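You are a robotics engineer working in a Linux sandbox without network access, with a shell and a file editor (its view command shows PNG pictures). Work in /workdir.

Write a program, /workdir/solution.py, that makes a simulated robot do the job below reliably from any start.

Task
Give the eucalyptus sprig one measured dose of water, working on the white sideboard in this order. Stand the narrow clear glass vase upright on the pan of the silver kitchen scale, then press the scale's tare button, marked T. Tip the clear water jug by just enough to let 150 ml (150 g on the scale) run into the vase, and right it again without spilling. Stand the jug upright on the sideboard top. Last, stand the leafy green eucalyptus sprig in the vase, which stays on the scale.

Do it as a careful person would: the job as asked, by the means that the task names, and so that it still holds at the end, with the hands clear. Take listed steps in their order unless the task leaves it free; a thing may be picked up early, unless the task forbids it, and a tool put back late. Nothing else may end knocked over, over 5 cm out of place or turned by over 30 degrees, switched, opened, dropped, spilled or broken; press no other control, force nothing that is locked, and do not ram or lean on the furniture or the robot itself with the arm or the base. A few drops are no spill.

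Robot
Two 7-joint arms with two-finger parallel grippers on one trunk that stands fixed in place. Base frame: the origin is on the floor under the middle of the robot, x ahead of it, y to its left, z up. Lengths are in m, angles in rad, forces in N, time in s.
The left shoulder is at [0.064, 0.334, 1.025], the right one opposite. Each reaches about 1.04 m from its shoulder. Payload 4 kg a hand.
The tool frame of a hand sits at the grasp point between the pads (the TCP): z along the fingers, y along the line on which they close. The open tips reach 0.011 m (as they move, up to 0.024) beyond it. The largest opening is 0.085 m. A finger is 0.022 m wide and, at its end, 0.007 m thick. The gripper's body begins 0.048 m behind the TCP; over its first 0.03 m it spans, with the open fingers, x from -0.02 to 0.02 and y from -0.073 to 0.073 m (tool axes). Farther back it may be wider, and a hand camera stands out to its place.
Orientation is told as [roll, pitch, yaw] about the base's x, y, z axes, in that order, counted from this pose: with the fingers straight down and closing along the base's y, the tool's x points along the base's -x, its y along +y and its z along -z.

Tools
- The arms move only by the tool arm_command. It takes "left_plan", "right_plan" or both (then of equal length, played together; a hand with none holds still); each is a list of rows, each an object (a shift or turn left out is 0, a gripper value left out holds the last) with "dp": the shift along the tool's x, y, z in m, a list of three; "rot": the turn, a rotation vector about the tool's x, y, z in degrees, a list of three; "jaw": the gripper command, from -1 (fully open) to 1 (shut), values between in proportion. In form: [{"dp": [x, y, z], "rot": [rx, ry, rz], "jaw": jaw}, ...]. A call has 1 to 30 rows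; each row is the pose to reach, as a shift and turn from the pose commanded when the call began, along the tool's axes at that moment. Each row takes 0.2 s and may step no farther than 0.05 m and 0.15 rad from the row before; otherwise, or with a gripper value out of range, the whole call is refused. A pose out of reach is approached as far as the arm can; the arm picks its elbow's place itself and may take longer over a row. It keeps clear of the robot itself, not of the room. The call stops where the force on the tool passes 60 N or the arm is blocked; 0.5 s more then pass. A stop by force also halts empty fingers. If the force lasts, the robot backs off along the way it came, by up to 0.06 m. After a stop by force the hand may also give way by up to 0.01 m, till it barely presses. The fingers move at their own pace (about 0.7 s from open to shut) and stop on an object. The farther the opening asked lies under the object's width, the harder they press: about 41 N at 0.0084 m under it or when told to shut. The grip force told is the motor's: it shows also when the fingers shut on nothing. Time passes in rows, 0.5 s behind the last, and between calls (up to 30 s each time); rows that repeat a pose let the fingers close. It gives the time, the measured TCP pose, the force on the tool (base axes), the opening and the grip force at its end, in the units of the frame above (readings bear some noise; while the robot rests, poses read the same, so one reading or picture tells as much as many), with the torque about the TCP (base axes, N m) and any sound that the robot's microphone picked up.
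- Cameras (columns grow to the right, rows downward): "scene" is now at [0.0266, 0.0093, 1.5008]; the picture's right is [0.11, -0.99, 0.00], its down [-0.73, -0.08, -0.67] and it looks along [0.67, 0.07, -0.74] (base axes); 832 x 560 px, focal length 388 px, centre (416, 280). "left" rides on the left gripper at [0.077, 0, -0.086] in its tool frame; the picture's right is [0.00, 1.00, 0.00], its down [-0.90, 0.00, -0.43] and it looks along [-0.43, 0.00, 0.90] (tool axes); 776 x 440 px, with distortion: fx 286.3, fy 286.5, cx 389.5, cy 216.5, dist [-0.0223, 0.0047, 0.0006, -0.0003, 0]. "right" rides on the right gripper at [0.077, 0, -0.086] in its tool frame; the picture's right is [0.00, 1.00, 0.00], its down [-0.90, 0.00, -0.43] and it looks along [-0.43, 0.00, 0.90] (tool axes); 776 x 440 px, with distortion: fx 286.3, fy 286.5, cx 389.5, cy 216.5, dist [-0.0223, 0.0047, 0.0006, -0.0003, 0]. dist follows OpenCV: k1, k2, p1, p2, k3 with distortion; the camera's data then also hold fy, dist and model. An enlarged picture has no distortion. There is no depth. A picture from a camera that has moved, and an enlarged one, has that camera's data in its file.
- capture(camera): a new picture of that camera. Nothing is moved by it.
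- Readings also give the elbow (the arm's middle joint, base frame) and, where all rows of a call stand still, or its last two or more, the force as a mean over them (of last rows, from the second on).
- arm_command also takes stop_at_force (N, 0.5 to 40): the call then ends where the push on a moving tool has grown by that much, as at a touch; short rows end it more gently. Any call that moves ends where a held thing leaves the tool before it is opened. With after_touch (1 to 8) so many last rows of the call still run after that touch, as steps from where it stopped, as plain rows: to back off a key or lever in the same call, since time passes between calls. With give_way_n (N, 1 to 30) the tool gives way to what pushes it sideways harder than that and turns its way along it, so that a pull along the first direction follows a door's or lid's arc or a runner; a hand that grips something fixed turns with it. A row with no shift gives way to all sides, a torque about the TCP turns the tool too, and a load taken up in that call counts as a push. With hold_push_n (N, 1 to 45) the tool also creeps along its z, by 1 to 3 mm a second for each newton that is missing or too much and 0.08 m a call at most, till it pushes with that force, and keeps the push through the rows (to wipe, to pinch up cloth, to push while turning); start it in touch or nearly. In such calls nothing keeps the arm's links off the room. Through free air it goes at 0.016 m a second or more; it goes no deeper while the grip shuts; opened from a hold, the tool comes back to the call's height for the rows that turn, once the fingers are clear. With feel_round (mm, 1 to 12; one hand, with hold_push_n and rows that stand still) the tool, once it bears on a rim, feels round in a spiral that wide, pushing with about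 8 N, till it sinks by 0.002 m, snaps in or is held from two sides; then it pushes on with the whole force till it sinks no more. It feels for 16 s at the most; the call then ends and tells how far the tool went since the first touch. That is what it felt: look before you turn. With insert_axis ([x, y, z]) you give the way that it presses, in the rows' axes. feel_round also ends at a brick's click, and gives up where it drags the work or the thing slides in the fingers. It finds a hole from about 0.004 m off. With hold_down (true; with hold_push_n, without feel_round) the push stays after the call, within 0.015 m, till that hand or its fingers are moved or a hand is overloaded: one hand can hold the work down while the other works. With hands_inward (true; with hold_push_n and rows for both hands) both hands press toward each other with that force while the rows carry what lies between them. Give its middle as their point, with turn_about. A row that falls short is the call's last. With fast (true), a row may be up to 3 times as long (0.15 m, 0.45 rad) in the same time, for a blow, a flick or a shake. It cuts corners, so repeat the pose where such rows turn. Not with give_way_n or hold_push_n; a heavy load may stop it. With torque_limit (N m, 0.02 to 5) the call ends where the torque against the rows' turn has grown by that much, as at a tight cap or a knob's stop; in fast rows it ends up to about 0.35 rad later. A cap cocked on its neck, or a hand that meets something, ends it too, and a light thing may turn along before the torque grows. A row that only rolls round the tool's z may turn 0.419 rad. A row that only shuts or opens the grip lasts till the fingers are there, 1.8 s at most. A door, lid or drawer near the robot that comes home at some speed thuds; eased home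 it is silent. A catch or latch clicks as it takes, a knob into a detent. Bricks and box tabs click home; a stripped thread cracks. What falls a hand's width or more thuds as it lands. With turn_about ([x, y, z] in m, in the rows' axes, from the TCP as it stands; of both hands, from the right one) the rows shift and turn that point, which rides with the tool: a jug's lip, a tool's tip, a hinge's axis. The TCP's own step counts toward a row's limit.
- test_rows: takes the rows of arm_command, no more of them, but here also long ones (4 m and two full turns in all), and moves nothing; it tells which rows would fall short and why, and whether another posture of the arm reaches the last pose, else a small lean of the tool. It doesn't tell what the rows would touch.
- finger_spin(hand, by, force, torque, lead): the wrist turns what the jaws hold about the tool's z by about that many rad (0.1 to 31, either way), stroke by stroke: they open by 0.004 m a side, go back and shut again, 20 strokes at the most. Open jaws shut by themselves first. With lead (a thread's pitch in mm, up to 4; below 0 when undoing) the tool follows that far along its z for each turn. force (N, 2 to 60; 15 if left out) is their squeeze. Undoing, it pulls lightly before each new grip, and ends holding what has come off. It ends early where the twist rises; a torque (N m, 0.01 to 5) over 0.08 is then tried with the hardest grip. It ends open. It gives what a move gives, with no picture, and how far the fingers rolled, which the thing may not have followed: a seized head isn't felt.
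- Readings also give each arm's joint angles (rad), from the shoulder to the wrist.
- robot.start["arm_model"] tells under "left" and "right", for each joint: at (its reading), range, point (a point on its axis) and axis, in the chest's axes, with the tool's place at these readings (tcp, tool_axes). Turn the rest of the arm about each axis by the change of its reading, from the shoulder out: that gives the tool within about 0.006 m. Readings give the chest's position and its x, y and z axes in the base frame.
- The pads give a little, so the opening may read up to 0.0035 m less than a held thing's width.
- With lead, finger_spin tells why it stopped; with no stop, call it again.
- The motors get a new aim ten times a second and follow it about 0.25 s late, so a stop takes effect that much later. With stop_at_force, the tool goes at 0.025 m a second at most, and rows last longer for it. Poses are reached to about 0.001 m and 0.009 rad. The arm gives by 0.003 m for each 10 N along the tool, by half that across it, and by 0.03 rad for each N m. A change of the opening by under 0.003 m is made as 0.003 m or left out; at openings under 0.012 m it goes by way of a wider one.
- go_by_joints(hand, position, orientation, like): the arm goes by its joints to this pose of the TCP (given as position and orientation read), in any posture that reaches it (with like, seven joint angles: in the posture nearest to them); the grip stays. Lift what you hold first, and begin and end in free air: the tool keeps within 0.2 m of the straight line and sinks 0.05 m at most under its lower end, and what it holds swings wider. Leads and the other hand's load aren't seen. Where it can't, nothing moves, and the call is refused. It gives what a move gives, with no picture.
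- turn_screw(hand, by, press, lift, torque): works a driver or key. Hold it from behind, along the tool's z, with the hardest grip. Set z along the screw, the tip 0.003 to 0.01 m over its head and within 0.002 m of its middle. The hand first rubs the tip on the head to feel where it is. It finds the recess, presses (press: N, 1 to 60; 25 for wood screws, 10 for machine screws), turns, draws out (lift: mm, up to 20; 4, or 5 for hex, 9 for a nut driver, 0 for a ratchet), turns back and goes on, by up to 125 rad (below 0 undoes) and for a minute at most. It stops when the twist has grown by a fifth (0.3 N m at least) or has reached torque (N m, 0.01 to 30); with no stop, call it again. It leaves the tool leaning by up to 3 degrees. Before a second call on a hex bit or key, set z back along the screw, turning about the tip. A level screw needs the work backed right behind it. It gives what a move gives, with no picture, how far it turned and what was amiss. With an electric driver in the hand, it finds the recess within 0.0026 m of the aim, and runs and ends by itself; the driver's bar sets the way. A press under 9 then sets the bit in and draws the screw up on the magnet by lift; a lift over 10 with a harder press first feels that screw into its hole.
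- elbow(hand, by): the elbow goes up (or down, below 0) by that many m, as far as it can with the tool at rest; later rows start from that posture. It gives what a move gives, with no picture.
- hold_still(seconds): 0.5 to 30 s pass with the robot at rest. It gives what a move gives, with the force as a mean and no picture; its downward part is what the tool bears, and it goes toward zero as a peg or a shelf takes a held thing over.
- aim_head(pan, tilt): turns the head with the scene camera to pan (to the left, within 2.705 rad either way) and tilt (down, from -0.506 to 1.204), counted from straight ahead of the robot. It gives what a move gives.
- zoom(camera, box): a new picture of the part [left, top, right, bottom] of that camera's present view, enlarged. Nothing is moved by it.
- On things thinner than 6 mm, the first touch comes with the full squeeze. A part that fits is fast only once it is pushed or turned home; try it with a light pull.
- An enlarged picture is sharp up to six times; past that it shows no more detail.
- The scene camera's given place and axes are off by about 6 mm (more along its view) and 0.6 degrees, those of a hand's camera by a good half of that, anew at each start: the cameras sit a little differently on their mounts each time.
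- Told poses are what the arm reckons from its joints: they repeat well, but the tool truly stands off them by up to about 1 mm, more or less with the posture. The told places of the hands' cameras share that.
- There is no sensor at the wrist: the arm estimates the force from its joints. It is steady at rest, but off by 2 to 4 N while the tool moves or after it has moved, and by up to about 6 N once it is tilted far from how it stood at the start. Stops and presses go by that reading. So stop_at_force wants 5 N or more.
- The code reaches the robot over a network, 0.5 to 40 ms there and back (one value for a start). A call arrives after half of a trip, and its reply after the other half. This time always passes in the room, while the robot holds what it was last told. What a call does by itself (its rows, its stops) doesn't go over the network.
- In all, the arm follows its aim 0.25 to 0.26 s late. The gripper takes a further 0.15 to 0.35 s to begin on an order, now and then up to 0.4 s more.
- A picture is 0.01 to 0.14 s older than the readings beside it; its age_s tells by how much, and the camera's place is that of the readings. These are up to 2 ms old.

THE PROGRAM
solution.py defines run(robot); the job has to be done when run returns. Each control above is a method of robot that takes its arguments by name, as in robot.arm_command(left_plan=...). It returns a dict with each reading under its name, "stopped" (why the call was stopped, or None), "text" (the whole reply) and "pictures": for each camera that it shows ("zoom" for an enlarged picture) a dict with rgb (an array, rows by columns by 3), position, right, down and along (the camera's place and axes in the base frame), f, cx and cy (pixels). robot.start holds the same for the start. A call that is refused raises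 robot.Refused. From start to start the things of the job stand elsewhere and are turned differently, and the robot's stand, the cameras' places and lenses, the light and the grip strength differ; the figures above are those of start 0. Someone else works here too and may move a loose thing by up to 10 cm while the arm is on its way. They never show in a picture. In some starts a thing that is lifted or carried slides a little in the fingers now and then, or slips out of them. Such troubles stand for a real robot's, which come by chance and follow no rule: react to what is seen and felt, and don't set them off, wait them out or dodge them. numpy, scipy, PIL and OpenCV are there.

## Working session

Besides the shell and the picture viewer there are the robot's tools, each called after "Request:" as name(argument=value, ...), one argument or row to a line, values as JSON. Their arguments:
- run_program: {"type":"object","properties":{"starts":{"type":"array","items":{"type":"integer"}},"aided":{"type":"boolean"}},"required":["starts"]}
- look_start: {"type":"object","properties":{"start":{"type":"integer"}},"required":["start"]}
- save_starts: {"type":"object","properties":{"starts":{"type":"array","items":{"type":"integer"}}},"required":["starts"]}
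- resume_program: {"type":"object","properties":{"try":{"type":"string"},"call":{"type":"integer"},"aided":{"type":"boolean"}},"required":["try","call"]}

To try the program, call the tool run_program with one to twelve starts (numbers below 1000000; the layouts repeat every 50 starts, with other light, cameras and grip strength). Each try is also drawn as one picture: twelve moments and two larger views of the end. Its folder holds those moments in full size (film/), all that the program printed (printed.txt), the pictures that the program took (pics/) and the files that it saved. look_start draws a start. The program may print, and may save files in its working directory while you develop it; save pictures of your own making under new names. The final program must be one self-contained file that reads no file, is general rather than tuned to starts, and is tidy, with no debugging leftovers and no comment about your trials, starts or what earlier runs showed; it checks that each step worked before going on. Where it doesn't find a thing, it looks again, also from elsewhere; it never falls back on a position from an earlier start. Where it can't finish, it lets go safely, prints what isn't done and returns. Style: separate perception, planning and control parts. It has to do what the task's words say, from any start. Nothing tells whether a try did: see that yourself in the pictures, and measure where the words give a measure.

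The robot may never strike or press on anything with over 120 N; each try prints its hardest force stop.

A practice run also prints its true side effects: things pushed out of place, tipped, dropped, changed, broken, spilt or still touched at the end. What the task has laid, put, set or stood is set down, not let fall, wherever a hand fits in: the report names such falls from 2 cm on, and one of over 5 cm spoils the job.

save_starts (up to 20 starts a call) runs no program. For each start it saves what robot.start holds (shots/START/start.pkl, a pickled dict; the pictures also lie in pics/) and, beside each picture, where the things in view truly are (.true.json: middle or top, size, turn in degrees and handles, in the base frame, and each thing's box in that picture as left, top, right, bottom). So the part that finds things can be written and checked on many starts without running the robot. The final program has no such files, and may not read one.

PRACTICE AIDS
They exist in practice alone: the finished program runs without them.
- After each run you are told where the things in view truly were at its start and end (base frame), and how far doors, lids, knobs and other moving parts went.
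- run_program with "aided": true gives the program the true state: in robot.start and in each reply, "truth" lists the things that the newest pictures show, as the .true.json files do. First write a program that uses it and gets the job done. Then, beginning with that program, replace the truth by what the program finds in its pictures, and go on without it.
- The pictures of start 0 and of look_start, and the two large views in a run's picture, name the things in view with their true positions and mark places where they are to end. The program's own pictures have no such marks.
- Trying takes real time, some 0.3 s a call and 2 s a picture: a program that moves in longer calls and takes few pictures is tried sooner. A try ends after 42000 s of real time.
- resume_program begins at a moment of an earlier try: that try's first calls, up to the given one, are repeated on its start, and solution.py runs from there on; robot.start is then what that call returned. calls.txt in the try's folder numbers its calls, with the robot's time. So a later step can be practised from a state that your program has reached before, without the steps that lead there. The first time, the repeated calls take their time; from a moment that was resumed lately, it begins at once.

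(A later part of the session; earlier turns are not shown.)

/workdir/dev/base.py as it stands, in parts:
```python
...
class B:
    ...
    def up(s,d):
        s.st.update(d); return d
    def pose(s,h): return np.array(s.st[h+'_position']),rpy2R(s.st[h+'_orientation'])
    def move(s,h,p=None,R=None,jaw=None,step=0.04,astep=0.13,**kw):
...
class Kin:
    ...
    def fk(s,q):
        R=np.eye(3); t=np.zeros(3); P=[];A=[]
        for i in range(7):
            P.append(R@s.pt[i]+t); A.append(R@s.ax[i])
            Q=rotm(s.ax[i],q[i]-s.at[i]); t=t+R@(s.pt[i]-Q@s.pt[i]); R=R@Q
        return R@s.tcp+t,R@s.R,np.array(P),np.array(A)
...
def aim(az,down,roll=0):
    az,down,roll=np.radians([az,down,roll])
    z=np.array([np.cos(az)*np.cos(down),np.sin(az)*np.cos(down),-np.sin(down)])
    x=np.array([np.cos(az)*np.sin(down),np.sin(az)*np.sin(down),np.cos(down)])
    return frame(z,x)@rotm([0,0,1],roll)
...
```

Request:
run_program(
  starts=[21,6,71,56,12,15],
  aided=true,
)

```text
start 21: the program ran to its end; ended at 32 s after 20 calls; force stops 0; side effects: jug is still touched; picture: runs/007_start21/film.png
truly, at the start (base frame, m): glass vase middle [0.69, -0.246, 0.9], turned 26.0 degrees; kitchen scale pan top [0.728, 0.028, 0.838], turned -90.0 degrees; kitchen scale tare button middle [0.624, -0.027, 0.839], slid to -0.0 (shut 0.0, open 0.002); water jug middle [0.768, 0.238, 0.925], turned 68.0 degrees; sideboard top top [0.762, -0.15, 0.82], turned -90.0 degrees; eucalyptus sprig middle [0.674, 0.42, 0.828], turned -174.0 degrees
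truly, at the end (base frame, m): glass vase middle [0.69, -0.246, 0.9], turned 26.0 degrees; kitchen scale pan top [0.728, 0.028, 0.838], turned -90.0 degrees; kitchen scale tare button middle [0.624, -0.027, 0.839], slid to -0.0 (shut 0.0, open 0.002); water jug middle [0.769, 0.244, 0.974], turned 68.0 degrees; sideboard top top [0.762, -0.15, 0.82], turned -90.0 degrees; eucalyptus sprig middle [0.674, 0.42, 0.828], turned -174.0 degrees; dial middle [0.91, 0.458, 0.868], turned to 0.0 degrees (shut 0.0, open 355.0); kitchen timer middle [0.91, 0.458, 0.837], turned 180.0 degrees; kitchen scale middle [0.71, 0.028, 0.829], turned -90.0 degrees
truly, parts that move: kitchen scale tare button slides from 0 (shut) to 2 (open) mm: -0 at the start, -0 to -0 on the way, -0 at the end; dial turns from 0 (shut) to 355 (open) degrees: 0 at the start, 0 to 0 on the way, 0 at the end
ik [-0.44  0.62 -0.08  2.09  0.82 -1.23 -0.28]
solution.py:97: UserWarning: Gimbal lock detected. Setting third angle to zero since it is not possible to uniquely determine all angles.
  go(b,'left',H-0.11*R[:,2]+[0,0,0.13],R); jaw(b,'left',0)
go left None 10.5 [0.6959, 0.3545, 1.0844] [-1.025, 1.567, 1.73] [-0.454, 0.618, -0.093, 2.082, 0.829, -1.218, -0.281]
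jaw 0.0426 0.1 None 11.8
pre t 15.5 tilt 0 yaw 68.0 hand pt [0.    0.001 0.   ] foot 0.82 w 0.0426 0.0 [-0.06, -0.13, 0.04] -0.5
jaw 0.0152 39.7 None 16.9
grip t 16.9 tilt 0 yaw 68.0 hand pt [-0.001 -0.001  0.   ] foot 0.82 w 0.0152 39.7 [-0.52, 0.14, 0.08] 1.0
z0.02 0.005 t 18.3 tilt 5 yaw 68.0 hand pt [-0.002 -0.002  0.001] foot 0.82 w 0.0167 40.0 [0.87, -0.74, -0.11] -14.9
z0.05 0.005 t 21.0 tilt 3 yaw 68.0 hand pt [-0.002 -0.001  0.   ] foot 0.861 w 0.0171 40.2 [1.04, -0.69, -0.15] -14.1
z0.07 0.005 t 22.3 tilt 4 yaw 68.0 hand pt [-0.001 -0.002  0.   ] foot 0.877 w 0.0171 39.9 [0.95, -0.73, -0.05] -14.5
z0.10 0.010 t 23.6 tilt 4 yaw 68.0 hand pt [-0.002 -0.002  0.   ] foot 0.907 w 0.0171 39.5 [0.78, -0.98, -0.01] -15.6
z0.06 0.010 t 25.1 tilt 4 yaw 68.0 hand pt [-0.002 -0.002  0.001] foot 0.865 w 0.0171 39.9 [1.08, -0.35, 0.17] -11.6
z0.11 0.015 t 26.4 tilt 4 yaw 68.0 hand pt [-0.002 -0.002  0.   ] foot 0.916 w 0.0171 39.7 [1.03, -0.51, -0.04] -13.1
z0.06 0.015 t 27.8 tilt 7 yaw 68.0 hand pt [-0.001 -0.002 -0.002] foot 0.859 w 0.0182 39.7 [1.05, -0.24, 0.26] -11.4
z0.12 0.030 t 28.7 tilt 8 yaw 68.0 hand pt [-0.001 -0.001 -0.002] foot 0.917 w 0.0182 39.5 [1.14, -0.59, 0.05] -12.3
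z0.06 0.030 t 29.7 tilt 7 yaw 68.0 hand pt [-0.001 -0.001 -0.002] foot 0.86 w 0.0182 39.9 [1.0, -0.55, 0.06] -13.2
z0.15 0.048 t 30.8 tilt 7 yaw 68.0 hand pt [-0.001 -0.002 -0.002] foot 0.948 w 0.0182 39.7 [0.82, -0.53, -0.08] -13.2
z0.06 0.048 t 32.5 tilt 7 yaw 68.0 hand pt [-0.001 -0.002 -0.002] foot 0.858 w 0.0182 39.8 [1.05, -0.53, 0.1] -12.7

start 6: the program ran to its end; ended at 41 s after 20 calls; force stops 0; side effects: jug is still touched; picture: runs/007_start6/film.png
truly, at the start (base frame, m): glass vase middle [0.725, -0.195, 0.9], turned 154.0 degrees; kitchen scale pan top [0.878, -0.03, 0.838], turned -90.0 degrees; kitchen scale tare button middle [0.774, -0.085, 0.839], slid to -0.0 (shut 0.0, open 0.002); water jug middle [0.917, 0.163, 0.925], turned 86.0 degrees; sideboard top top [0.862, -0.15, 0.82], turned -90.0 degrees; eucalyptus sprig middle [0.799, 0.436, 0.828], turned -6.0 degrees
truly, at the end (base frame, m): glass vase middle [0.725, -0.195, 0.9], turned 154.0 degrees; kitchen scale pan top [0.878, -0.03, 0.838], turned -90.0 degrees; kitchen scale tare button middle [0.774, -0.085, 0.839], slid to -0.0 (shut 0.0, open 0.002); water jug middle [0.922, 0.166, 0.929], turned 93.0 degrees; sideboard top top [0.862, -0.15, 0.82], turned -90.0 degrees; eucalyptus sprig middle [0.799, 0.436, 0.828], turned -6.0 degrees; dial middle [1.06, 0.4, 0.868], turned to 0.0 degrees (shut 0.0, open 355.0); kitchen timer middle [1.06, 0.4, 0.837], turned 180.0 degrees; kitchen scale middle [0.86, -0.03, 0.829], turned -90.0 degrees
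truly, parts that move: kitchen scale tare button slides from 0 (shut) to 2 (open) mm: -0 at the start, -0 to -0 on the way, -0 at the end; dial turns from 0 (shut) to 355 (open) degrees: 0 at the start, 0 to 0 on the way, 0 at the end
0.    -0.001] foot 0.82 w 0.0425 0.1 [-0.2, -0.16, -0.09] -2.5
jaw 0.0152 33.9 None 17.0
grip t 17.0 tilt 0 yaw 86.0 hand pt [-0.001 -0.001 -0.001] foot 0.82 w 0.0152 33.9 [-0.51, -0.26, -0.08] -2.5
z0.02 0.005 t 18.3 tilt 0 yaw 87.0 hand pt [-0.002 -0.001 -0.001] foot 0.82 w 0.0152 33.4 [0.57, -0.28, -0.22] -11.6
STOPPED stopped in row 10 (left hand): the arm was blocked; the commanded pose is now the measured one
z0.05 0.005 t 21.3 tilt 1 yaw 88.0 hand pt [-0.002 -0.001 -0.   ] foot 0.82 w 0.0155 33.5 [0.22, -0.25, -0.02] -7.1
STOPPED stopped in row 14 (left hand): the arm was blocked; the commanded pose is now the measured one
z0.07 0.005 t 25.1 tilt 2 yaw 89.0 hand pt [-0.002 -0.001 -0.   ] foot 0.819 w 0.0155 34.1 [0.1, -0.61, -0.07] -8.6
STOPPED stopped in row 10 (left hand): the arm was blocked; the commanded pose is now the measured one
z0.10 0.010 t 28.2 tilt 3 yaw 90.0 hand pt [-0.002 -0.001 -0.   ] foot 0.818 w 0.0155 33.7 [0.32, -0.31, 0.28] -7.0
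STOPPED stopped in row 6 (left hand): the arm was blocked; the commanded pose is now the measured one
z0.06 0.010 t 30.4 tilt 2 yaw 89.0 hand pt [-0.001 -0.001 -0.   ] foot 0.82 w 0.0155 33.0 [0.24, -0.55, -0.11] -9.2
STOPPED stopped in row 7 (left hand): the arm was blocked; the commanded pose is now the measured one
z0.11 0.015 t 33.0 tilt 3 yaw 91.0 hand pt [-0.001 -0.002  0.   ] foot 0.818 w 0.0155 33.5 [0.28, -0.67, -0.2] -7.8
STOPPED stopped in row 4 (left hand): the arm was blocked; the commanded pose is now the measured one
z0.06 0.015 t 34.8 tilt 2 yaw 90.0 hand pt [-0.001 -0.001 -0.001] foot 0.819 w 0.0155 34.0 [0.06, -0.11, 0.12] -8.2
STOPPED stopped in row 4 (left hand): the arm was blocked; the commanded pose is now the measured one
z0.12 0.030 t 36.6 tilt 3 yaw 93.0 hand pt [-0.001 -0.001 -0.001] foot 0.818 w 0.0155 33.8 [0.18, -0.58, -0.1] -8.6
STOPPED stopped in row 2 (left hand): the arm was blocked; the commanded pose is now the measured one
z0.06 0.030 t 38.0 tilt 2 yaw 92.0 hand pt [-0.001 -0.001 -0.001] foot 0.819 w 0.0155 33.6 [0.28, -0.34, -0.24] -9.3
STOPPED stopped in row 3 (left hand): the arm was blocked; the commanded pose is now the measured one
z0.15 0.048 t 39.4 tilt 5 yaw 93.0 hand pt [-0.001 -0.001 -0.001] foot 0.817 w 0.0155 33.8 [0.19, -0.34, -0.1] -7.1
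STOPPED stopped in row 2 (left hand): the arm was blocked; the commanded pose is now the measured one
z0.06 0.048 t 40.8 tilt 3 yaw 93.0 hand pt [-0.    -0.002 -0.   ] foot 0.819 w 0.016 34.1 [0.32, -0.25, -0.12] -8.4

start 71: the program ran to its end; ended at 34 s after 20 calls; force stops 0; side effects: jug is still touched; picture: runs/007_start71/film.png
truly, at the start (base frame, m): glass vase middle [0.69, -0.246, 0.9], turned 26.0 degrees; kitchen scale pan top [0.728, 0.028, 0.838], turned -90.0 degrees; kitchen scale tare button middle [0.624, -0.027, 0.839], slid to -0.0 (shut 0.0, open 0.002); water jug middle [0.768, 0.238, 0.925], turned 68.0 degrees; sideboard top top [0.762, -0.15, 0.82], turned -90.0 degrees; eucalyptus sprig middle [0.674, 0.42, 0.828], turned -174.0 degrees
truly, at the end (base frame, m): glass vase middle [0.69, -0.246, 0.9], turned 26.0 degrees; kitchen scale pan top [0.728, 0.028, 0.838], turned -90.0 degrees; kitchen scale tare button middle [0.624, -0.027, 0.839], slid to -0.0 (shut 0.0, open 0.002); water jug middle [0.772, 0.25, 0.965], turned 70.0 degrees; sideboard top top [0.762, -0.15, 0.82], turned -90.0 degrees; eucalyptus sprig middle [0.674, 0.42, 0.828], turned -174.0 degrees; dial middle [0.91, 0.458, 0.868], turned to 0.0 degrees (shut 0.0, open 355.0); kitchen timer middle [0.91, 0.458, 0.837], turned 180.0 degrees; kitchen scale middle [0.71, 0.028, 0.829], turned -90.0 degrees
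truly, parts that move: kitchen scale tare button slides from 0 (shut) to 2 (open) mm: -0 at the start, -0 to -0 on the way, -0 at the end; dial turns from 0 (shut) to 355 (open) degrees: 0 at the start, 0 to 0 on the way, 0 at the end
ik [-0.44  0.62 -0.08  2.09  0.82 -1.23 -0.28]
solution.py:97: UserWarning: Gimbal lock detected. Setting third angle to zero since it is not possible to uniquely determine all angles.
  go(b,'left',H-0.11*R[:,2]+[0,0,0.13],R); jaw(b,'left',0)
go left None 10.5 [0.6957, 0.354, 1.0844] [-3.127, 1.57, -0.365] [-0.429, 0.616, -0.061, 2.086, 0.824, -1.236, -0.293]
jaw 0.0428 0.1 None 11.8
pre t 15.5 tilt 0 yaw 68.0 hand pt [0. 0. 0.] foot 0.82 w 0.0428 0.2 [-0.22, 0.1, -0.05] 2.3
jaw 0.0156 31.6 None 16.8
grip t 16.8 tilt 0 yaw 68.0 hand pt [-0.    -0.001  0.001] foot 0.82 w 0.0156 31.6 [-0.68, 0.13, -0.23] 2.3
z0.02 0.005 t 19.3 tilt 7 yaw 68.0 hand pt [-0.001 -0.002  0.001] foot 0.819 w 0.018 31.9 [0.69, -0.32, -0.11] -10.6
z0.05 0.005 t 21.2 tilt 6 yaw 68.0 hand pt [-0.001 -0.002  0.001] foot 0.851 w 0.0184 31.7 [0.66, -0.38, -0.25] -10.7
z0.07 0.005 t 22.5 tilt 7 yaw 68.0 hand pt [-0.001 -0.002  0.001] foot 0.869 w 0.0184 31.4 [0.79, -0.29, -0.25] -10.2
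z0.10 0.010 t 23.9 tilt 7 yaw 68.0 hand pt [-0.002 -0.002  0.   ] foot 0.9 w 0.0184 31.5 [0.71, -0.26, -0.27] -9.7
z0.06 0.010 t 25.4 tilt 7 yaw 68.0 hand pt [-0.001 -0.002  0.   ] foot 0.858 w 0.0184 32.4 [0.82, -0.21, 0.06] -9.2
z0.11 0.015 t 26.7 tilt 8 yaw 68.0 hand pt [-0.002 -0.002  0.   ] foot 0.908 w 0.0184 31.5 [0.68, -0.46, -0.04] -11.3
z0.06 0.015 t 28.0 tilt 7 yaw 68.0 hand pt [-0.002 -0.002  0.001] foot 0.859 w 0.0188 31.1 [0.72, -0.33, -0.06] -9.9
z0.12 0.030 t 29.3 tilt 8 yaw 67.0 hand pt [-0.001 -0.002  0.   ] foot 0.917 w 0.0188 32.3 [0.58, -0.32, -0.22] -9.8
z0.06 0.030 t 30.2 tilt 9 yaw 68.0 hand pt [-0.001 -0.002  0.001] foot 0.856 w 0.0188 31.9 [0.68, -0.24, -0.12] -9.2
z0.15 0.048 t 31.9 tilt 12 yaw 71.0 hand pt [-0.003 -0.002 -0.003] foot 0.934 w 0.0212 32.1 [0.8, -0.15, -0.21] -9.8
z0.06 0.048 t 33.5 tilt 12 yaw 70.0 hand pt [-0.003 -0.003 -0.003] foot 0.843 w 0.0216 31.6 [0.73, -0.35, -0.13] -10.6

start 56: the program ran to its end; ended at 41 s after 20 calls; force stops 0; side effects: jug is still touched; picture: runs/007_start56/film.png
truly, at the start (base frame, m): glass vase middle [0.725, -0.195, 0.9], turned 154.0 degrees; kitchen scale pan top [0.878, -0.03, 0.838], turned -90.0 degrees; kitchen scale tare button middle [0.774, -0.085, 0.839], slid to -0.0 (shut 0.0, open 0.002); water jug middle [0.917, 0.163, 0.925], turned 86.0 degrees; sideboard top top [0.862, -0.15, 0.82], turned -90.0 degrees; eucalyptus sprig middle [0.799, 0.436, 0.828], turned -6.0 degrees
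truly, at the end (base frame, m): glass vase middle [0.725, -0.195, 0.9], turned 154.0 degrees; kitchen scale pan top [0.878, -0.03, 0.838], turned -90.0 degrees; kitchen scale tare button middle [0.774, -0.085, 0.839], slid to -0.0 (shut 0.0, open 0.002); water jug middle [0.919, 0.168, 0.932], turned 88.0 degrees; sideboard top top [0.862, -0.15, 0.82], turned -90.0 degrees; eucalyptus sprig middle [0.799, 0.436, 0.828], turned -6.0 degrees; dial middle [1.06, 0.4, 0.868], turned to 0.0 degrees (shut 0.0, open 355.0); kitchen timer middle [1.06, 0.4, 0.837], turned 180.0 degrees; kitchen scale middle [0.86, -0.03, 0.829], turned -90.0 degrees
truly, parts that move: kitchen scale tare button slides from 0 (shut) to 2 (open) mm: -0 at the start, -0 to -0 on the way, -0 at the end; dial turns from 0 (shut) to 355 (open) degrees: 0 at the start, 0 to 0 on the way, 0 at the end
nd pt [ 0. -0.  0.] foot 0.82 w 0.042 0.0 [0.2, -0.17, -0.1] -0.3
jaw 0.0157 26.2 None 16.7
grip t 16.7 tilt 0 yaw 86.0 hand pt [-0.    -0.001  0.   ] foot 0.82 w 0.0157 26.2 [-0.17, 0.12, -0.24] 0.9
z0.02 0.005 t 18.1 tilt 0 yaw 86.0 hand pt [-0.001 -0.001  0.   ] foot 0.82 w 0.0151 26.2 [0.78, -0.34, -0.29] -9.5
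STOPPED stopped in row 10 (left hand): the arm was blocked; the commanded pose is now the measured one
z0.05 0.005 t 21.1 tilt 1 yaw 87.0 hand pt [-0.002 -0.002  0.001] foot 0.82 w 0.0157 25.5 [0.5, -0.22, -0.24] -4.8
STOPPED stopped in row 14 (left hand): the arm was blocked; the commanded pose is now the measured one
z0.07 0.005 t 24.9 tilt 2 yaw 88.0 hand pt [-0.001 -0.002  0.001] foot 0.819 w 0.016 26.0 [0.43, -0.16, -0.13] -5.4
STOPPED stopped in row 10 (left hand): the arm was blocked; the commanded pose is now the measured one
z0.10 0.010 t 27.9 tilt 4 yaw 88.0 hand pt [-0.001 -0.002  0.001] foot 0.818 w 0.0165 25.3 [0.58, -0.3, -0.21] -5.6
STOPPED stopped in row 5 (left hand): the arm was blocked; the commanded pose is now the measured one
z0.06 0.010 t 30.1 tilt 4 yaw 87.0 hand pt [-0.001 -0.002  0.001] foot 0.819 w 0.0168 25.6 [0.52, 0.07, -0.07] -5.2
STOPPED stopped in row 7 (left hand): the arm was blocked; the commanded pose is now the measured one
z0.11 0.015 t 32.6 tilt 4 yaw 89.0 hand pt [-0.002 -0.002  0.001] foot 0.818 w 0.0168 25.4 [0.58, -0.27, -0.43] -5.6
STOPPED stopped in row 4 (left hand): the arm was blocked; the commanded pose is now the measured one
z0.06 0.015 t 34.4 tilt 4 yaw 88.0 hand pt [-0.001 -0.002  0.001] foot 0.819 w 0.0176 25.8 [0.54, -0.3, -0.4] -8.7
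STOPPED stopped in row 4 (left hand): the arm was blocked; the commanded pose is now the measured one
z0.12 0.030 t 36.2 tilt 6 yaw 90.0 hand pt [-0.001 -0.001  0.001] foot 0.817 w 0.0176 25.7 [0.81, -0.26, -0.17] -8.0
STOPPED stopped in row 2 (left hand): the arm was blocked; the commanded pose is now the measured one
z0.06 0.030 t 37.6 tilt 5 yaw 88.0 hand pt [-0.002 -0.002  0.001] foot 0.819 w 0.0179 26.1 [1.0, -0.35, -0.32] -9.2
STOPPED stopped in row 3 (left hand): the arm was blocked; the commanded pose is now the measured one
z0.15 0.048 t 39.1 tilt 7 yaw 91.0 hand pt [-0.002 -0.002  0.001] foot 0.816 w 0.0179 25.9 [0.7, -0.11, -0.12] -7.6
STOPPED stopped in row 2 (left hand): the arm was blocked; the commanded pose is now the measured one
z0.06 0.048 t 40.5 tilt 6 yaw 88.0 hand pt [-0.002 -0.002  0.   ] foot 0.818 w 0.0185 25.9 [0.63, -0.39, -0.14] -8.8

start 12: the program ran to its end; ended at 34 s after 20 calls; force stops 0; side effects: jug is still touched; picture: runs/007_start12/film.png
truly, at the start (base frame, m): glass vase middle [0.745, -0.277, 0.9], turned -174.0 degrees; kitchen scale pan top [0.778, -0.005, 0.838], turned -90.0 degrees; kitchen scale tare button middle [0.674, -0.06, 0.839], slid to -0.0 (shut 0.0, open 0.002); water jug middle [0.811, 0.198, 0.925], turned 53.0 degrees; sideboard top top [0.812, -0.2, 0.82], turned -90.0 degrees; eucalyptus sprig middle [0.764, 0.392, 0.828], turned 180.0 degrees
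truly, at the end (base frame, m): glass vase middle [0.745, -0.277, 0.9], turned -174.0 degrees; kitchen scale pan top [0.778, -0.005, 0.838], turned -90.0 degrees; kitchen scale tare button middle [0.674, -0.06, 0.839], slid to -0.0 (shut 0.0, open 0.002); water jug middle [0.817, 0.206, 0.948], turned 54.0 degrees; sideboard top top [0.812, -0.2, 0.82], turned -90.0 degrees; eucalyptus sprig middle [0.764, 0.392, 0.828], turned 180.0 degrees; kitchen scale middle [0.76, -0.005, 0.829], turned -90.0 degrees
truly, parts that move: kitchen scale tare button slides from 0 (shut) to 2 (open) mm: -0 at the start, -0 to -0 on the way, -0 at the end; dial turns from 0 (shut) to 355 (open) degrees: 0 at the start, 0 to 0 on the way, 0 at the end
ik [-0.51  0.8  -0.2   1.65  1.2  -1.12 -0.58]
solution.py:97: UserWarning: Gimbal lock detected. Setting third angle to zero since it is not possible to uniquely determine all angles.
  go(b,'left',H-0.11*R[:,2]+[0,0,0.13],R); jaw(b,'left',0)
go left None 10.7 [0.7714, 0.3283, 1.0843] [-1.04, 1.569, 1.461] [-0.524, 0.796, -0.234, 1.653, 1.203, -1.096, -0.564]
jaw 0.0429 0.1 None 12.0
pre t 15.7 tilt 0 yaw 53.0 hand pt [ 0.    -0.001 -0.   ] foot 0.82 w 0.0429 0.1 [-0.49, -0.41, 0.42] -2.7
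jaw 0.0157 24.8 None 17.0
grip t 17.0 tilt 0 yaw 53.0 hand pt [-0.    -0.001 -0.   ] foot 0.82 w 0.0157 24.8 [-0.66, -0.11, 0.29] -1.5
z0.02 0.005 t 19.4 tilt 7 yaw 53.0 hand pt [-0.002 -0.002  0.   ] foot 0.818 w 0.0179 25.1 [0.36, -0.74, 0.09] -13.4
z0.05 0.005 t 21.3 tilt 12 yaw 53.0 hand pt [-0.003 -0.002  0.   ] foot 0.835 w 0.0216 24.7 [0.52, -0.84, 0.37] -13.6
z0.07 0.005 t 22.7 tilt 12 yaw 53.0 hand pt [-0.003 -0.003  0.   ] foot 0.854 w 0.0216 25.5 [0.47, -1.07, -0.17] -13.8
z0.10 0.010 t 24.8 tilt 13 yaw 53.0 hand pt [-0.003 -0.002 -0.001] foot 0.885 w 0.0216 24.5 [0.52, -0.9, 0.38] -14.5
z0.06 0.010 t 26.3 tilt 13 yaw 53.0 hand pt [-0.003 -0.003 -0.   ] foot 0.843 w 0.0216 25.0 [0.51, -0.78, 0.55] -14.3
z0.11 0.015 t 27.6 tilt 13 yaw 53.0 hand pt [-0.003 -0.002 -0.   ] foot 0.894 w 0.0216 24.5 [0.71, -0.88, 0.24] -13.6
z0.06 0.015 t 29.6 tilt 12 yaw 53.0 hand pt [-0.003 -0.003 -0.   ] foot 0.843 w 0.0216 24.8 [0.41, -0.94, 0.48] -14.7
z0.12 0.030 t 30.9 tilt 13 yaw 53.0 hand pt [-0.003 -0.003 -0.001] foot 0.902 w 0.0216 24.4 [0.29, -0.94, 0.05] -14.3
z0.06 0.030 t 31.9 tilt 13 yaw 53.0 hand pt [-0.003 -0.003 -0.   ] foot 0.844 w 0.0221 24.7 [0.37, -0.81, 0.36] -13.6
z0.15 0.048 t 32.8 tilt 14 yaw 54.0 hand pt [-0.003 -0.003 -0.   ] foot 0.922 w 0.0224 25.2 [0.42, -0.92, -0.16] -15.6
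z0.06 0.048 t 33.7 tilt 13 yaw 54.0 hand pt [-0.002 -0.003 -0.   ] foot 0.825 w 0.0224 25.3 [0.74, -0.83, 0.45] -14.1

start 15: the program ran to its end; ended at 33 s after 20 calls; force stops 0; side effects: jug is still touched; picture: runs/007_start15/film.png
truly, at the start (base frame, m): glass vase middle [0.704, -0.276, 0.9], turned 55.0 degrees; kitchen scale pan top [0.81, -0.08, 0.838], turned -90.0 degrees; kitchen scale tare button middle [0.706, -0.135, 0.839], slid to -0.0 (shut 0.0, open 0.002); water jug middle [0.786, 0.213, 0.925], turned 129.0 degrees; sideboard top top [0.812, -0.2, 0.82], turned -90.0 degrees; eucalyptus sprig middle [0.767, 0.393, 0.828], turned -7.0 degrees
truly, at the end (base frame, m): glass vase middle [0.704, -0.276, 0.9], turned 55.0 degrees; kitchen scale pan top [0.81, -0.08, 0.838], turned -90.0 degrees; kitchen scale tare button middle [0.706, -0.135, 0.839], slid to -0.0 (shut 0.0, open 0.002); water jug middle [0.777, 0.225, 0.962], turned 128.0 degrees; sideboard top top [0.812, -0.2, 0.82], turned -90.0 degrees; eucalyptus sprig middle [0.767, 0.393, 0.828], turned -7.0 degrees; dial middle [0.992, 0.35, 0.868], turned to 0.0 degrees (shut 0.0, open 355.0); kitchen timer middle [0.992, 0.35, 0.837], turned 180.0 degrees; kitchen scale middle [0.792, -0.08, 0.829], turned -90.0 degrees
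truly, parts that move: kitchen scale tare button slides from 0 (shut) to 2 (open) mm: -0 at the start, -0 to -0 on the way, -0 at the end; dial turns from 0 (shut) to 355 (open) degrees: 0 at the start, 0 to 0 on the way, 0 at the end
ik [ 0.81  0.74  0.11  1.76 -1.48 -1.41  0.63]
solution.py:97: UserWarning: Gimbal lock detected. Setting third angle to zero since it is not possible to uniquely determine all angles.
  go(b,'left',H-0.11*R[:,2]+[0,0,0.13],R); jaw(b,'left',0)
go left None 11.1 [0.6505, 0.2063, 1.084] [-2.909, 1.568, 0.909] [0.82, 0.742, 0.129, 1.765, -1.484, -1.405, 0.625]
jaw 0.0428 0.1 None 12.4
pre t 16.2 tilt 0 yaw 129.0 hand pt [0.001 0.001 0.   ] foot 0.82 w 0.0428 0.1 [0.21, -0.01, 0.59] -1.4
jaw 0.0156 21.7 None 18.0
grip t 18.0 tilt 0 yaw 129.0 hand pt [-0.    -0.002  0.001] foot 0.82 w 0.0156 21.7 [0.08, -0.32, 0.64] -2.0
z0.02 0.005 t 19.4 tilt 6 yaw 129.0 hand pt [-0.002 -0.002  0.   ] foot 0.819 w 0.0173 21.9 [0.74, 0.15, 0.84] -12.9
z0.05 0.005 t 22.1 tilt 14 yaw 129.0 hand pt [-0.003 -0.003  0.001] foot 0.835 w 0.0223 21.7 [1.15, 0.3, 0.94] -16.4
z0.07 0.005 t 23.4 tilt 15 yaw 129.0 hand pt [-0.002 -0.003  0.   ] foot 0.849 w 0.0228 21.5 [1.21, 0.24, 0.5] -17.2
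z0.10 0.010 t 24.8 tilt 15 yaw 129.0 hand pt [-0.002 -0.003  0.   ] foot 0.878 w 0.0228 21.6 [1.31, 0.23, 0.61] -17.4
z0.06 0.010 t 26.3 tilt 15 yaw 129.0 hand pt [-0.002 -0.002  0.001] foot 0.837 w 0.0228 22.4 [0.79, 0.6, 0.64] -13.4
z0.11 0.015 t 27.6 tilt 15 yaw 129.0 hand pt [-0.003 -0.003 -0.   ] foot 0.888 w 0.0228 21.7 [1.01, 0.53, 0.42] -14.5
z0.06 0.015 t 29.1 tilt 16 yaw 129.0 hand pt [-0.003 -0.002  0.   ] foot 0.837 w 0.0228 22.1 [1.16, 0.36, 0.72] -15.4
z0.12 0.030 t 30.1 tilt 16 yaw 129.0 hand pt [-0.002 -0.003  0.   ] foot 0.896 w 0.0232 21.7 [0.98, 0.55, 0.56] -15.7
z0.06 0.030 t 31.2 tilt 17 yaw 129.0 hand pt [-0.002 -0.003  0.001] foot 0.836 w 0.0232 21.2 [1.01, 0.5, 0.51] -15.8
z0.15 0.048 t 32.1 tilt 17 yaw 129.0 hand pt [-0.002 -0.003  0.   ] foot 0.924 w 0.0236 21.2 [1.18, 0.34, 0.68] -16.0
z0.06 0.048 t 33.0 tilt 17 yaw 128.0 hand pt [-0.002 -0.003  0.   ] foot 0.835 w 0.0236 21.0 [0.9, 0.61, 0.8] -14.5
```

```bash
cd /workdir; head -5 runs/007_start6/printed.txt | cut -c1-250; python3 -c "
import cv2; i=cv2.imread('runs/007_start6/film.png'); print(i.shape)"
```

```text
ik [ 0.12  0.71 -0.02  1.85 -0.07 -0.98  0.05]
solution.py:97: UserWarning: Gimbal lock detected. Setting third angle to zero since it is not possible to uniquely determine all angles.
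  go(b,'left',H-0.11*R[:,2]+[0,0,0.13],R); jaw(b,'left',0)
go left None 10.0 [0.8119, 0.2506, 1.084] [2.217, 1.571, -0.999] [0.101, 0.707, -0.033, 1.848, -0.063, -0.988, 0.054]
jaw 0.0425 0.1 None 11.3
(1000, 1280, 3)
```

View /workdir/runs/007_start6/film.png

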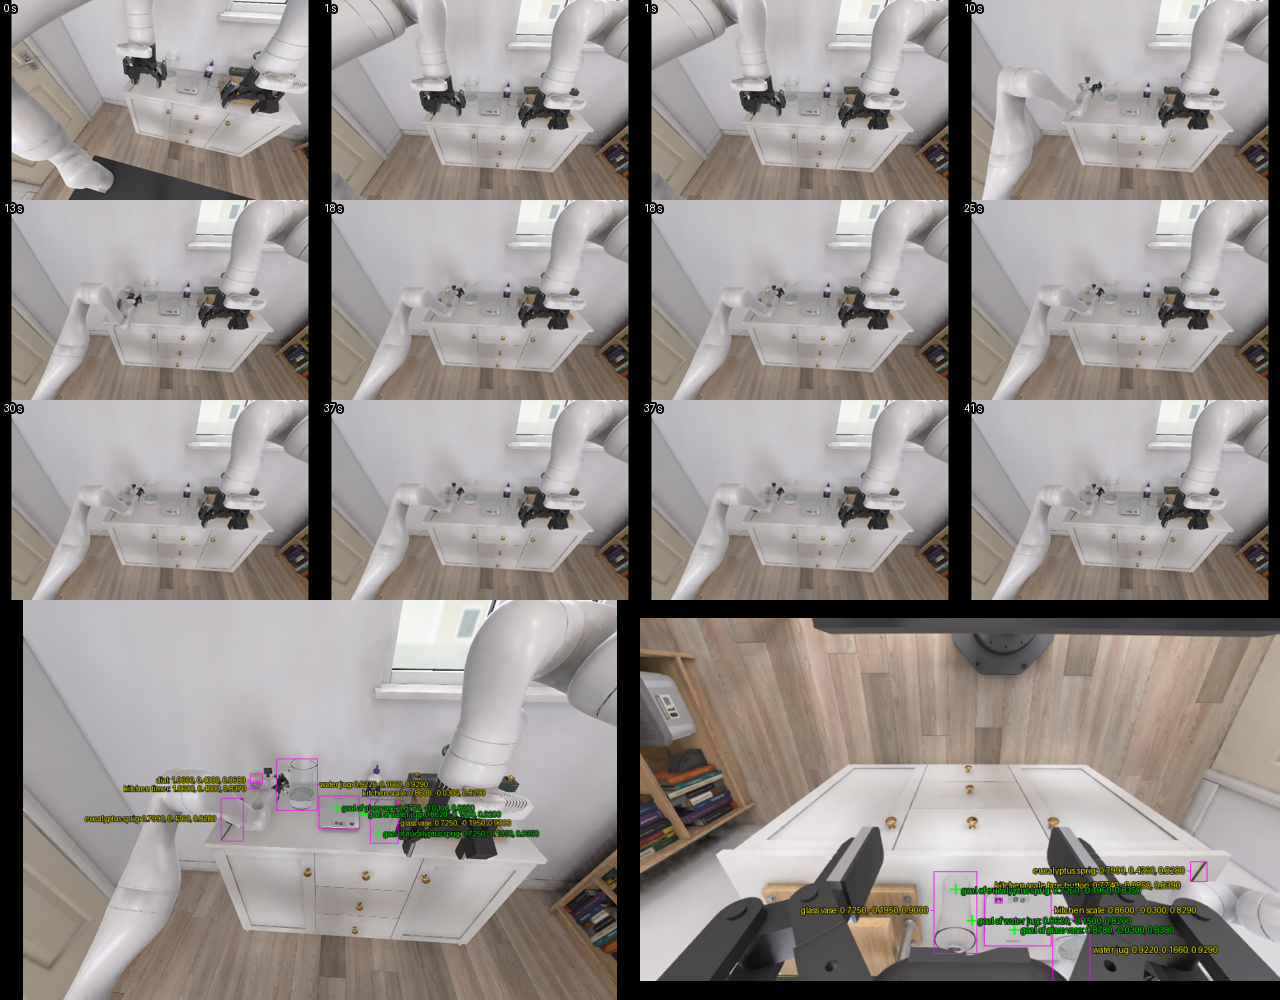

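```bash
cd /workdir; cat >> dev/base.py <<'E'
import warnings; warnings.simplefilter('ignore')
def torques(k,q,W,com):
    x,R,P,A=k.fk(q); S,E,Wr=P[1],P[3],P[5]
    M=[(1.164,S+(E-S)*.236,1),(1.164,S+(E-S)*.78,2),(.93,E+(Wr-E)*.24,3),(.678,E+(Wr-E)*.866,4),(.678,Wr+R[:,2]*.045,5),(.5,Wr+R[:,2]*.14,6),(1.0,Wr+R[:,2]*.22,6),(W/9.81,x+R@com,6)]
    return np.array([sum(A[j]@np.cross(c-P[j],[0,0,-9.81*m]) for m,c,l in M if l>=j) for j in range(7)])
E
cat dev/base.py - > solution.py <<'E'
def run(robot):
    b=B(robot); k=Kin(pickle.load(open('/workdir/shots/21/start.pkl','rb')),'left')
    S=np.array([.06,.33,1.08]); R=aim(0,0,30)
    def rep(p):
        q=b.st['left_joint angles']; print('D %.2f'%(p[0]-.06),'err',((b.pose('left')[0]-p)*1000).round(1),'q',np.round(q,2),'tau',torques(k,q,13,np.array([-.05,.097,0])).round(1)[1:6],b.st['left_force'][2],b.st['left_elbow'])
    R=aim(20,0,30); dirn=np.array([np.cos(.35),np.sin(.35),0])
    b.move('left',S+0.74*dirn,R,step=.02,astep=.05)
    for e in (0,-0.1,-0.1,-0.1):
        if e:
            d=b.up(robot.elbow(hand='left',by=e)); print('elbow',d['stopped'],d['left_elbow'],d['time'],d['text'].split('\n')[-1])
        for D in (.78,.81,.83,.85,.87,.89,.91,.93,.95):
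            p=S+D*dirn; d=b.move('left',p+[0,0,-.01],R,step=.01); d=b.move('left',p,R,step=.01); print(D,end=' '); rep(p)
            if abs(b.pose('left')[0][2]-p[2])>.008: break
        b.move('left',S+0.74*dirn,R,step=.02); rep(S+0.74*dirn)
E
```

```text
(no output)
```

Request:
resume_program(
  try="007_start21",
  call=15,
  aided=true,
)

```text
start 21: the program ran to its end; ended at 112 s after 54 calls; force stops 0; side effects: jug tipped; jug is still touched; picture: runs/008_start21/film.png
truly, at the start (base frame, m): glass vase middle [0.69, -0.246, 0.9], turned 26.0 degrees; kitchen scale pan top [0.728, 0.028, 0.838], turned -90.0 degrees; kitchen scale tare button middle [0.624, -0.027, 0.839], slid to -0.0 (shut 0.0, open 0.002); water jug middle [0.768, 0.238, 0.925], turned 68.0 degrees; sideboard top top [0.762, -0.15, 0.82], turned -90.0 degrees; eucalyptus sprig middle [0.674, 0.42, 0.828], turned -174.0 degrees
truly, at the end (base frame, m): glass vase middle [0.69, -0.246, 0.9], turned 26.0 degrees; kitchen scale pan top [0.728, 0.028, 0.838], turned -90.0 degrees; kitchen scale tare button middle [0.624, -0.027, 0.839], slid to -0.0 (shut 0.0, open 0.002); water jug middle [0.914, 0.6, 0.811], turned 107.0 degrees; sideboard top top [0.762, -0.15, 0.82], turned -90.0 degrees; eucalyptus sprig middle [0.674, 0.42, 0.828], turned -174.0 degrees; dial middle [0.903, 0.445, 0.868], turned to 0.0 degrees (shut 0.0, open 355.0); kitchen timer middle [0.903, 0.445, 0.837], turned -174.0 degrees
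truly, parts that move: kitchen scale tare button slides from 0 (shut) to 2 (open) mm: -0 at the start, -0 to -0 on the way, -0 at the end; dial turns from 0 (shut) to 355 (open) degrees: 0 at the start, 0 to 0 on the way, 0 at the end
rr [-0.6 -0.   0.7] q [ 0.32  1.31  1.44  1.61  0.16 -0.91 -0.88] tau [ 31.3 -16.4   5.2   6.1   1.2] -11.6 [0.4509, 0.212, 1.128]
0.85 D 0.80 err [-0.3 -0.2  0.7] q [ 0.28  1.31  1.42  1.53  0.17 -0.87 -0.88] tau [ 32.5 -16.    5.4   5.9   1.2] -11.4 [0.4549, 0.2269, 1.129]
0.87 D 0.82 err [-0.7  1.  -0.5] q [ 0.26  1.34  1.44  1.45  0.15 -0.82 -0.91] tau [ 33.8 -16.    4.9   5.7   1. ] -11.6 [0.4599, 0.236, 1.116]
0.89 D 0.84 err [-0.3  0.6 -0.3] q [ 0.22  1.34  1.42  1.36  0.16 -0.76 -0.91] tau [ 35.1 -15.5   5.1   5.4   1. ] -11.2 [0.4629, 0.2498, 1.1162]
STOPPED stopped in row 3 (left hand): the arm was blocked; the commanded pose is now the measured one
0.91 D 0.85 err [  -3.7    0.3 -150.9] q [ 0.19  1.56  1.44  1.26  0.18 -0.7  -0.97] tau [ 36.2 -15.5   1.5   4.9  -0. ] -9.4 [0.4749, 0.2622, 1.0251]
STOPPED stopped in row 3 (left hand): the arm was blocked; the commanded pose is now the measured one
D 0.70 err [ 136.    56.3 -195.3] q [ 0.22  1.62  1.46  1.33  0.17 -0.73 -0.98] tau [ 34.9 -16.    0.2   4.9  -0.3] -6.1 [0.4718, 0.2501, 0.9969]
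elbow None [0.457, 0.2591, 0.905] 90.1 stops so far: 2
0.78 D 0.73 err [ 0.1  0.2 -0.1] q [ 0.35  1.67  1.92  1.79  0.16 -1.1  -1.45] tau [ 29.3 -16.4  -2.7   6.2  -2.8] -11.7 [0.4569, 0.198, 0.9761]
0.81 D 0.76 err [ 0.2 -0.9 -0.7] q [ 0.32  1.67  1.92  1.68  0.16 -1.03 -1.47] tau [ 30.8 -16.4  -3.2   6.   -2.9] -11.4 [0.4608, 0.2119, 0.9778]
0.83 D 0.78 err [-0.1 -0.6  0.7] q [ 0.3   1.65  1.9   1.61  0.17 -0.98 -1.46] tau [ 31.9 -16.4  -3.2   5.9  -2.8] -11.1 [0.4651, 0.221, 0.9849]
0.85 D 0.80 err [0.2 0.5 1.3] q [ 0.26  1.66  1.91  1.52  0.16 -0.92 -1.47] tau [ 33.1 -16.2  -3.7   5.7  -3. ] -12.0 [0.4682, 0.2339, 0.984]
0.87 D 0.82 err [ 0.6 -0.2 -0.2] q [ 0.24  1.64  1.9   1.44  0.16 -0.87 -1.46] tau [ 34.3 -16.   -3.7   5.5  -2.9] -12.7 [0.471, 0.2439, 0.99]
0.89 D 0.84 err [ 0.5  0.  -3.9] q [ 0.21  1.64  1.91  1.35  0.16 -0.82 -1.48] tau [ 35.5 -15.5  -4.2   5.3  -3. ] -13.2 [0.4731, 0.2581, 0.988]
STOPPED stopped in row 2 (left hand): the arm was blocked; the commanded pose is now the measured one
0.91 D 0.85 err [-1.000e-01  1.000e-01 -1.304e+02] q [ 0.17  1.8   1.91  1.26  0.17 -0.75 -1.5 ] tau [ 36.4 -14.7  -6.9   4.6  -3.4] -10.4 [0.4652, 0.274, 0.9249]
STOPPED stopped in row 2 (left hand): the arm was blocked; the commanded pose is now the measured one
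D 0.70 err [ 149.9   57.8 -194.6] q [ 0.17  1.89  1.92  1.26  0.17 -0.75 -1.52] tau [ 35.8 -14.3  -8.2   4.3  -3.7] -10.7 [0.455, 0.275, 0.8888]
```

```bash
cd /workdir; cat runs/008*/printed.txt | sed 's/D 0... //' | tr -s ' '
```

```text
0.78 err [0.2 0.2 0.8] q [-0.2 0.75 0.24 1.77 0.03 -0.94 0.35] tau [32.5 -1.8 14.8 1.5 7.1] -13.1 [0.3412, 0.3929, 1.3321]
0.81 err [-0.1 -0.1 0.2] q [-0.21 0.79 0.23 1.66 0.03 -0.88 0.34] tau [34. -1.9 15.5 1.5 7.1] -13.3 [0.354, 0.3979, 1.3189]
0.83 err [ 1.1 0.3 -15.7] q [-0.21 0.84 0.23 1.58 0.03 -0.83 0.33] tau [35.1 -2. 15.7 1.5 7. ] -11.2 [0.3669, 0.4011, 1.3041]
err [-1.7 -0.8 16.8] q [-0.18 0.68 0.24 1.92 0.02 -1.04 0.36] tau [30.3 -1.7 14.1 1.4 7.1] -9.9 [0.3191, 0.384, 1.3519]
elbow None [0.395, 0.2169, 1.2531] 45.4 head pan, tilt: [0.052, 0.651]
0.78 err [ 0.7 0.1 -2.7] q [ 0.29 1.04 1.11 1.79 0.12 -0.99 -0.43] tau [ 29.3 -12.9 9.9 5.3 4.1] -10.0 [0.4119, 0.234, 1.2341]
0.81 err [-0.1 -0.6 0.3] q [ 0.26 1.06 1.1 1.68 0.13 -0.92 -0.46] tau [ 30.9 -13. 10.2 5.2 4. ] -12.5 [0.42, 0.244, 1.226]
0.83 err [-0.9 0.1 -0.2] q [ 0.23 1.08 1.09 1.61 0.13 -0.88 -0.46] tau [ 32.1 -12.9 10.5 5.1 4. ] -12.5 [0.4251, 0.2549, 1.22]
0.85 err [-0.3 0. 0.1] q [ 0.2 1.1 1.07 1.52 0.12 -0.83 -0.46] tau [ 33.4 -12.8 10.7 4.9 4. ] -12.5 [0.431, 0.265, 1.2119]
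0.87 err [ 0. 0.6 -0.1] q [ 0.17 1.12 1.07 1.44 0.14 -0.77 -0.49] tau [ 34.5 -12.7 10.8 4.8 3.8] -11.8 [0.437, 0.2741, 1.2029]
0.89 err [ 1.2 -0.1 -15.2] q [ 0.14 1.17 1.06 1.35 0.13 -0.73 -0.49] tau [ 36. -12.5 10.6 4.6 3.7] -10.1 [0.446, 0.285, 1.1859]
err [-1.8 1.5 16.2] q [ 0.34 0.98 1.16 1.93 0.14 -1.09 -0.43] tau [ 26.9 -12.5 9.8 5.5 4.2] -11.2 [0.3961, 0.2211, 1.2538]
elbow None [0.4291, 0.1738, 1.154] 67.7 head pan, tilt: [0.052, 0.651]
0.78 err [-0.1 0.4 0.1] q [ 0.38 1.28 1.46 1.8 0.17 -1.04 -0.87] tau [ 28.5 -16.3 5.2 6.5 1.3] -12.3 [0.4398, 0.1899, 1.138]
0.81 err [-0.1 -0.8 0.4] q [ 0.35 1.31 1.46 1.69 0.16 -0.96 -0.88] tau [ 30.1 -16.5 5. 6.2 1.2] -14.3 [0.4471, 0.2009, 1.1278]
0.83 err [-0.6 -0. 0.7] q [ 0.32 1.31 1.44 1.61 0.16 -0.91 -0.88] tau [ 31.3 -16.4 5.2 6.1 1.2] -11.6 [0.4509, 0.212, 1.128]
0.85 err [-0.3 -0.2 0.7] q [ 0.28 1.31 1.42 1.53 0.17 -0.87 -0.88] tau [ 32.5 -16. 5.4 5.9 1.2] -11.4 [0.4549, 0.2269, 1.129]
0.87 err [-0.7 1. -0.5] q [ 0.26 1.34 1.44 1.45 0.15 -0.82 -0.91] tau [ 33.8 -16. 4.9 5.7 1. ] -11.6 [0.4599, 0.236, 1.116]
0.89 err [-0.3 0.6 -0.3] q [ 0.22 1.34 1.42 1.36 0.16 -0.76 -0.91] tau [ 35.1 -15.5 5.1 5.4 1. ] -11.2 [0.4629, 0.2498, 1.1162]
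STOPPED stopped in row 3 (left hand): the arm was blocked; the commanded pose is now the measured one
0.91 err [ -3.7 0.3 -150.9] q [ 0.19 1.56 1.44 1.26 0.18 -0.7 -0.97] tau [ 36.2 -15.5 1.5 4.9 -0. ] -9.4 [0.4749, 0.2622, 1.0251]
STOPPED stopped in row 3 (left hand): the arm was blocked; the commanded pose is now the measured one
err [ 136. 56.3 -195.3] q [ 0.22 1.62 1.46 1.33 0.17 -0.73 -0.98] tau [ 34.9 -16. 0.2 4.9 -0.3] -6.1 [0.4718, 0.2501, 0.9969]
elbow None [0.457, 0.2591, 0.905] 90.1 stops so far: 2
0.78 err [ 0.1 0.2 -0.1] q [ 0.35 1.67 1.92 1.79 0.16 -1.1 -1.45] tau [ 29.3 -16.4 -2.7 6.2 -2.8] -11.7 [0.4569, 0.198, 0.9761]
0.81 err [ 0.2 -0.9 -0.7] q [ 0.32 1.67 1.92 1.68 0.16 -1.03 -1.47] tau [ 30.8 -16.4 -3.2 6. -2.9] -11.4 [0.4608, 0.2119, 0.9778]
0.83 err [-0.1 -0.6 0.7] q [ 0.3 1.65 1.9 1.61 0.17 -0.98 -1.46] tau [ 31.9 -16.4 -3.2 5.9 -2.8] -11.1 [0.4651, 0.221, 0.9849]
0.85 err [0.2 0.5 1.3] q [ 0.26 1.66 1.91 1.52 0.16 -0.92 -1.47] tau [ 33.1 -16.2 -3.7 5.7 -3. ] -12.0 [0.4682, 0.2339, 0.984]
0.87 err [ 0.6 -0.2 -0.2] q [ 0.24 1.64 1.9 1.44 0.16 -0.87 -1.46] tau [ 34.3 -16. -3.7 5.5 -2.9] -12.7 [0.471, 0.2439, 0.99]
0.89 err [ 0.5 0. -3.9] q [ 0.21 1.64 1.91 1.35 0.16 -0.82 -1.48] tau [ 35.5 -15.5 -4.2 5.3 -3. ] -13.2 [0.4731, 0.2581, 0.988]
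STOPPED stopped in row 2 (left hand): the arm was blocked; the commanded pose is now the measured one
0.91 err [-1.000e-01 1.000e-01 -1.304e+02] q [ 0.17 1.8 1.91 1.26 0.17 -0.75 -1.5 ] tau [ 36.4 -14.7 -6.9 4.6 -3.4] -10.4 [0.4652, 0.274, 0.9249]
STOPPED stopped in row 2 (left hand): the arm was blocked; the commanded pose is now the measured one
err [ 149.9 57.8 -194.6] q [ 0.17 1.89 1.92 1.26 0.17 -0.75 -1.52] tau [ 35.8 -14.3 -8.2 4.3 -3.7] -10.7 [0.455, 0.275, 0.8888]
```

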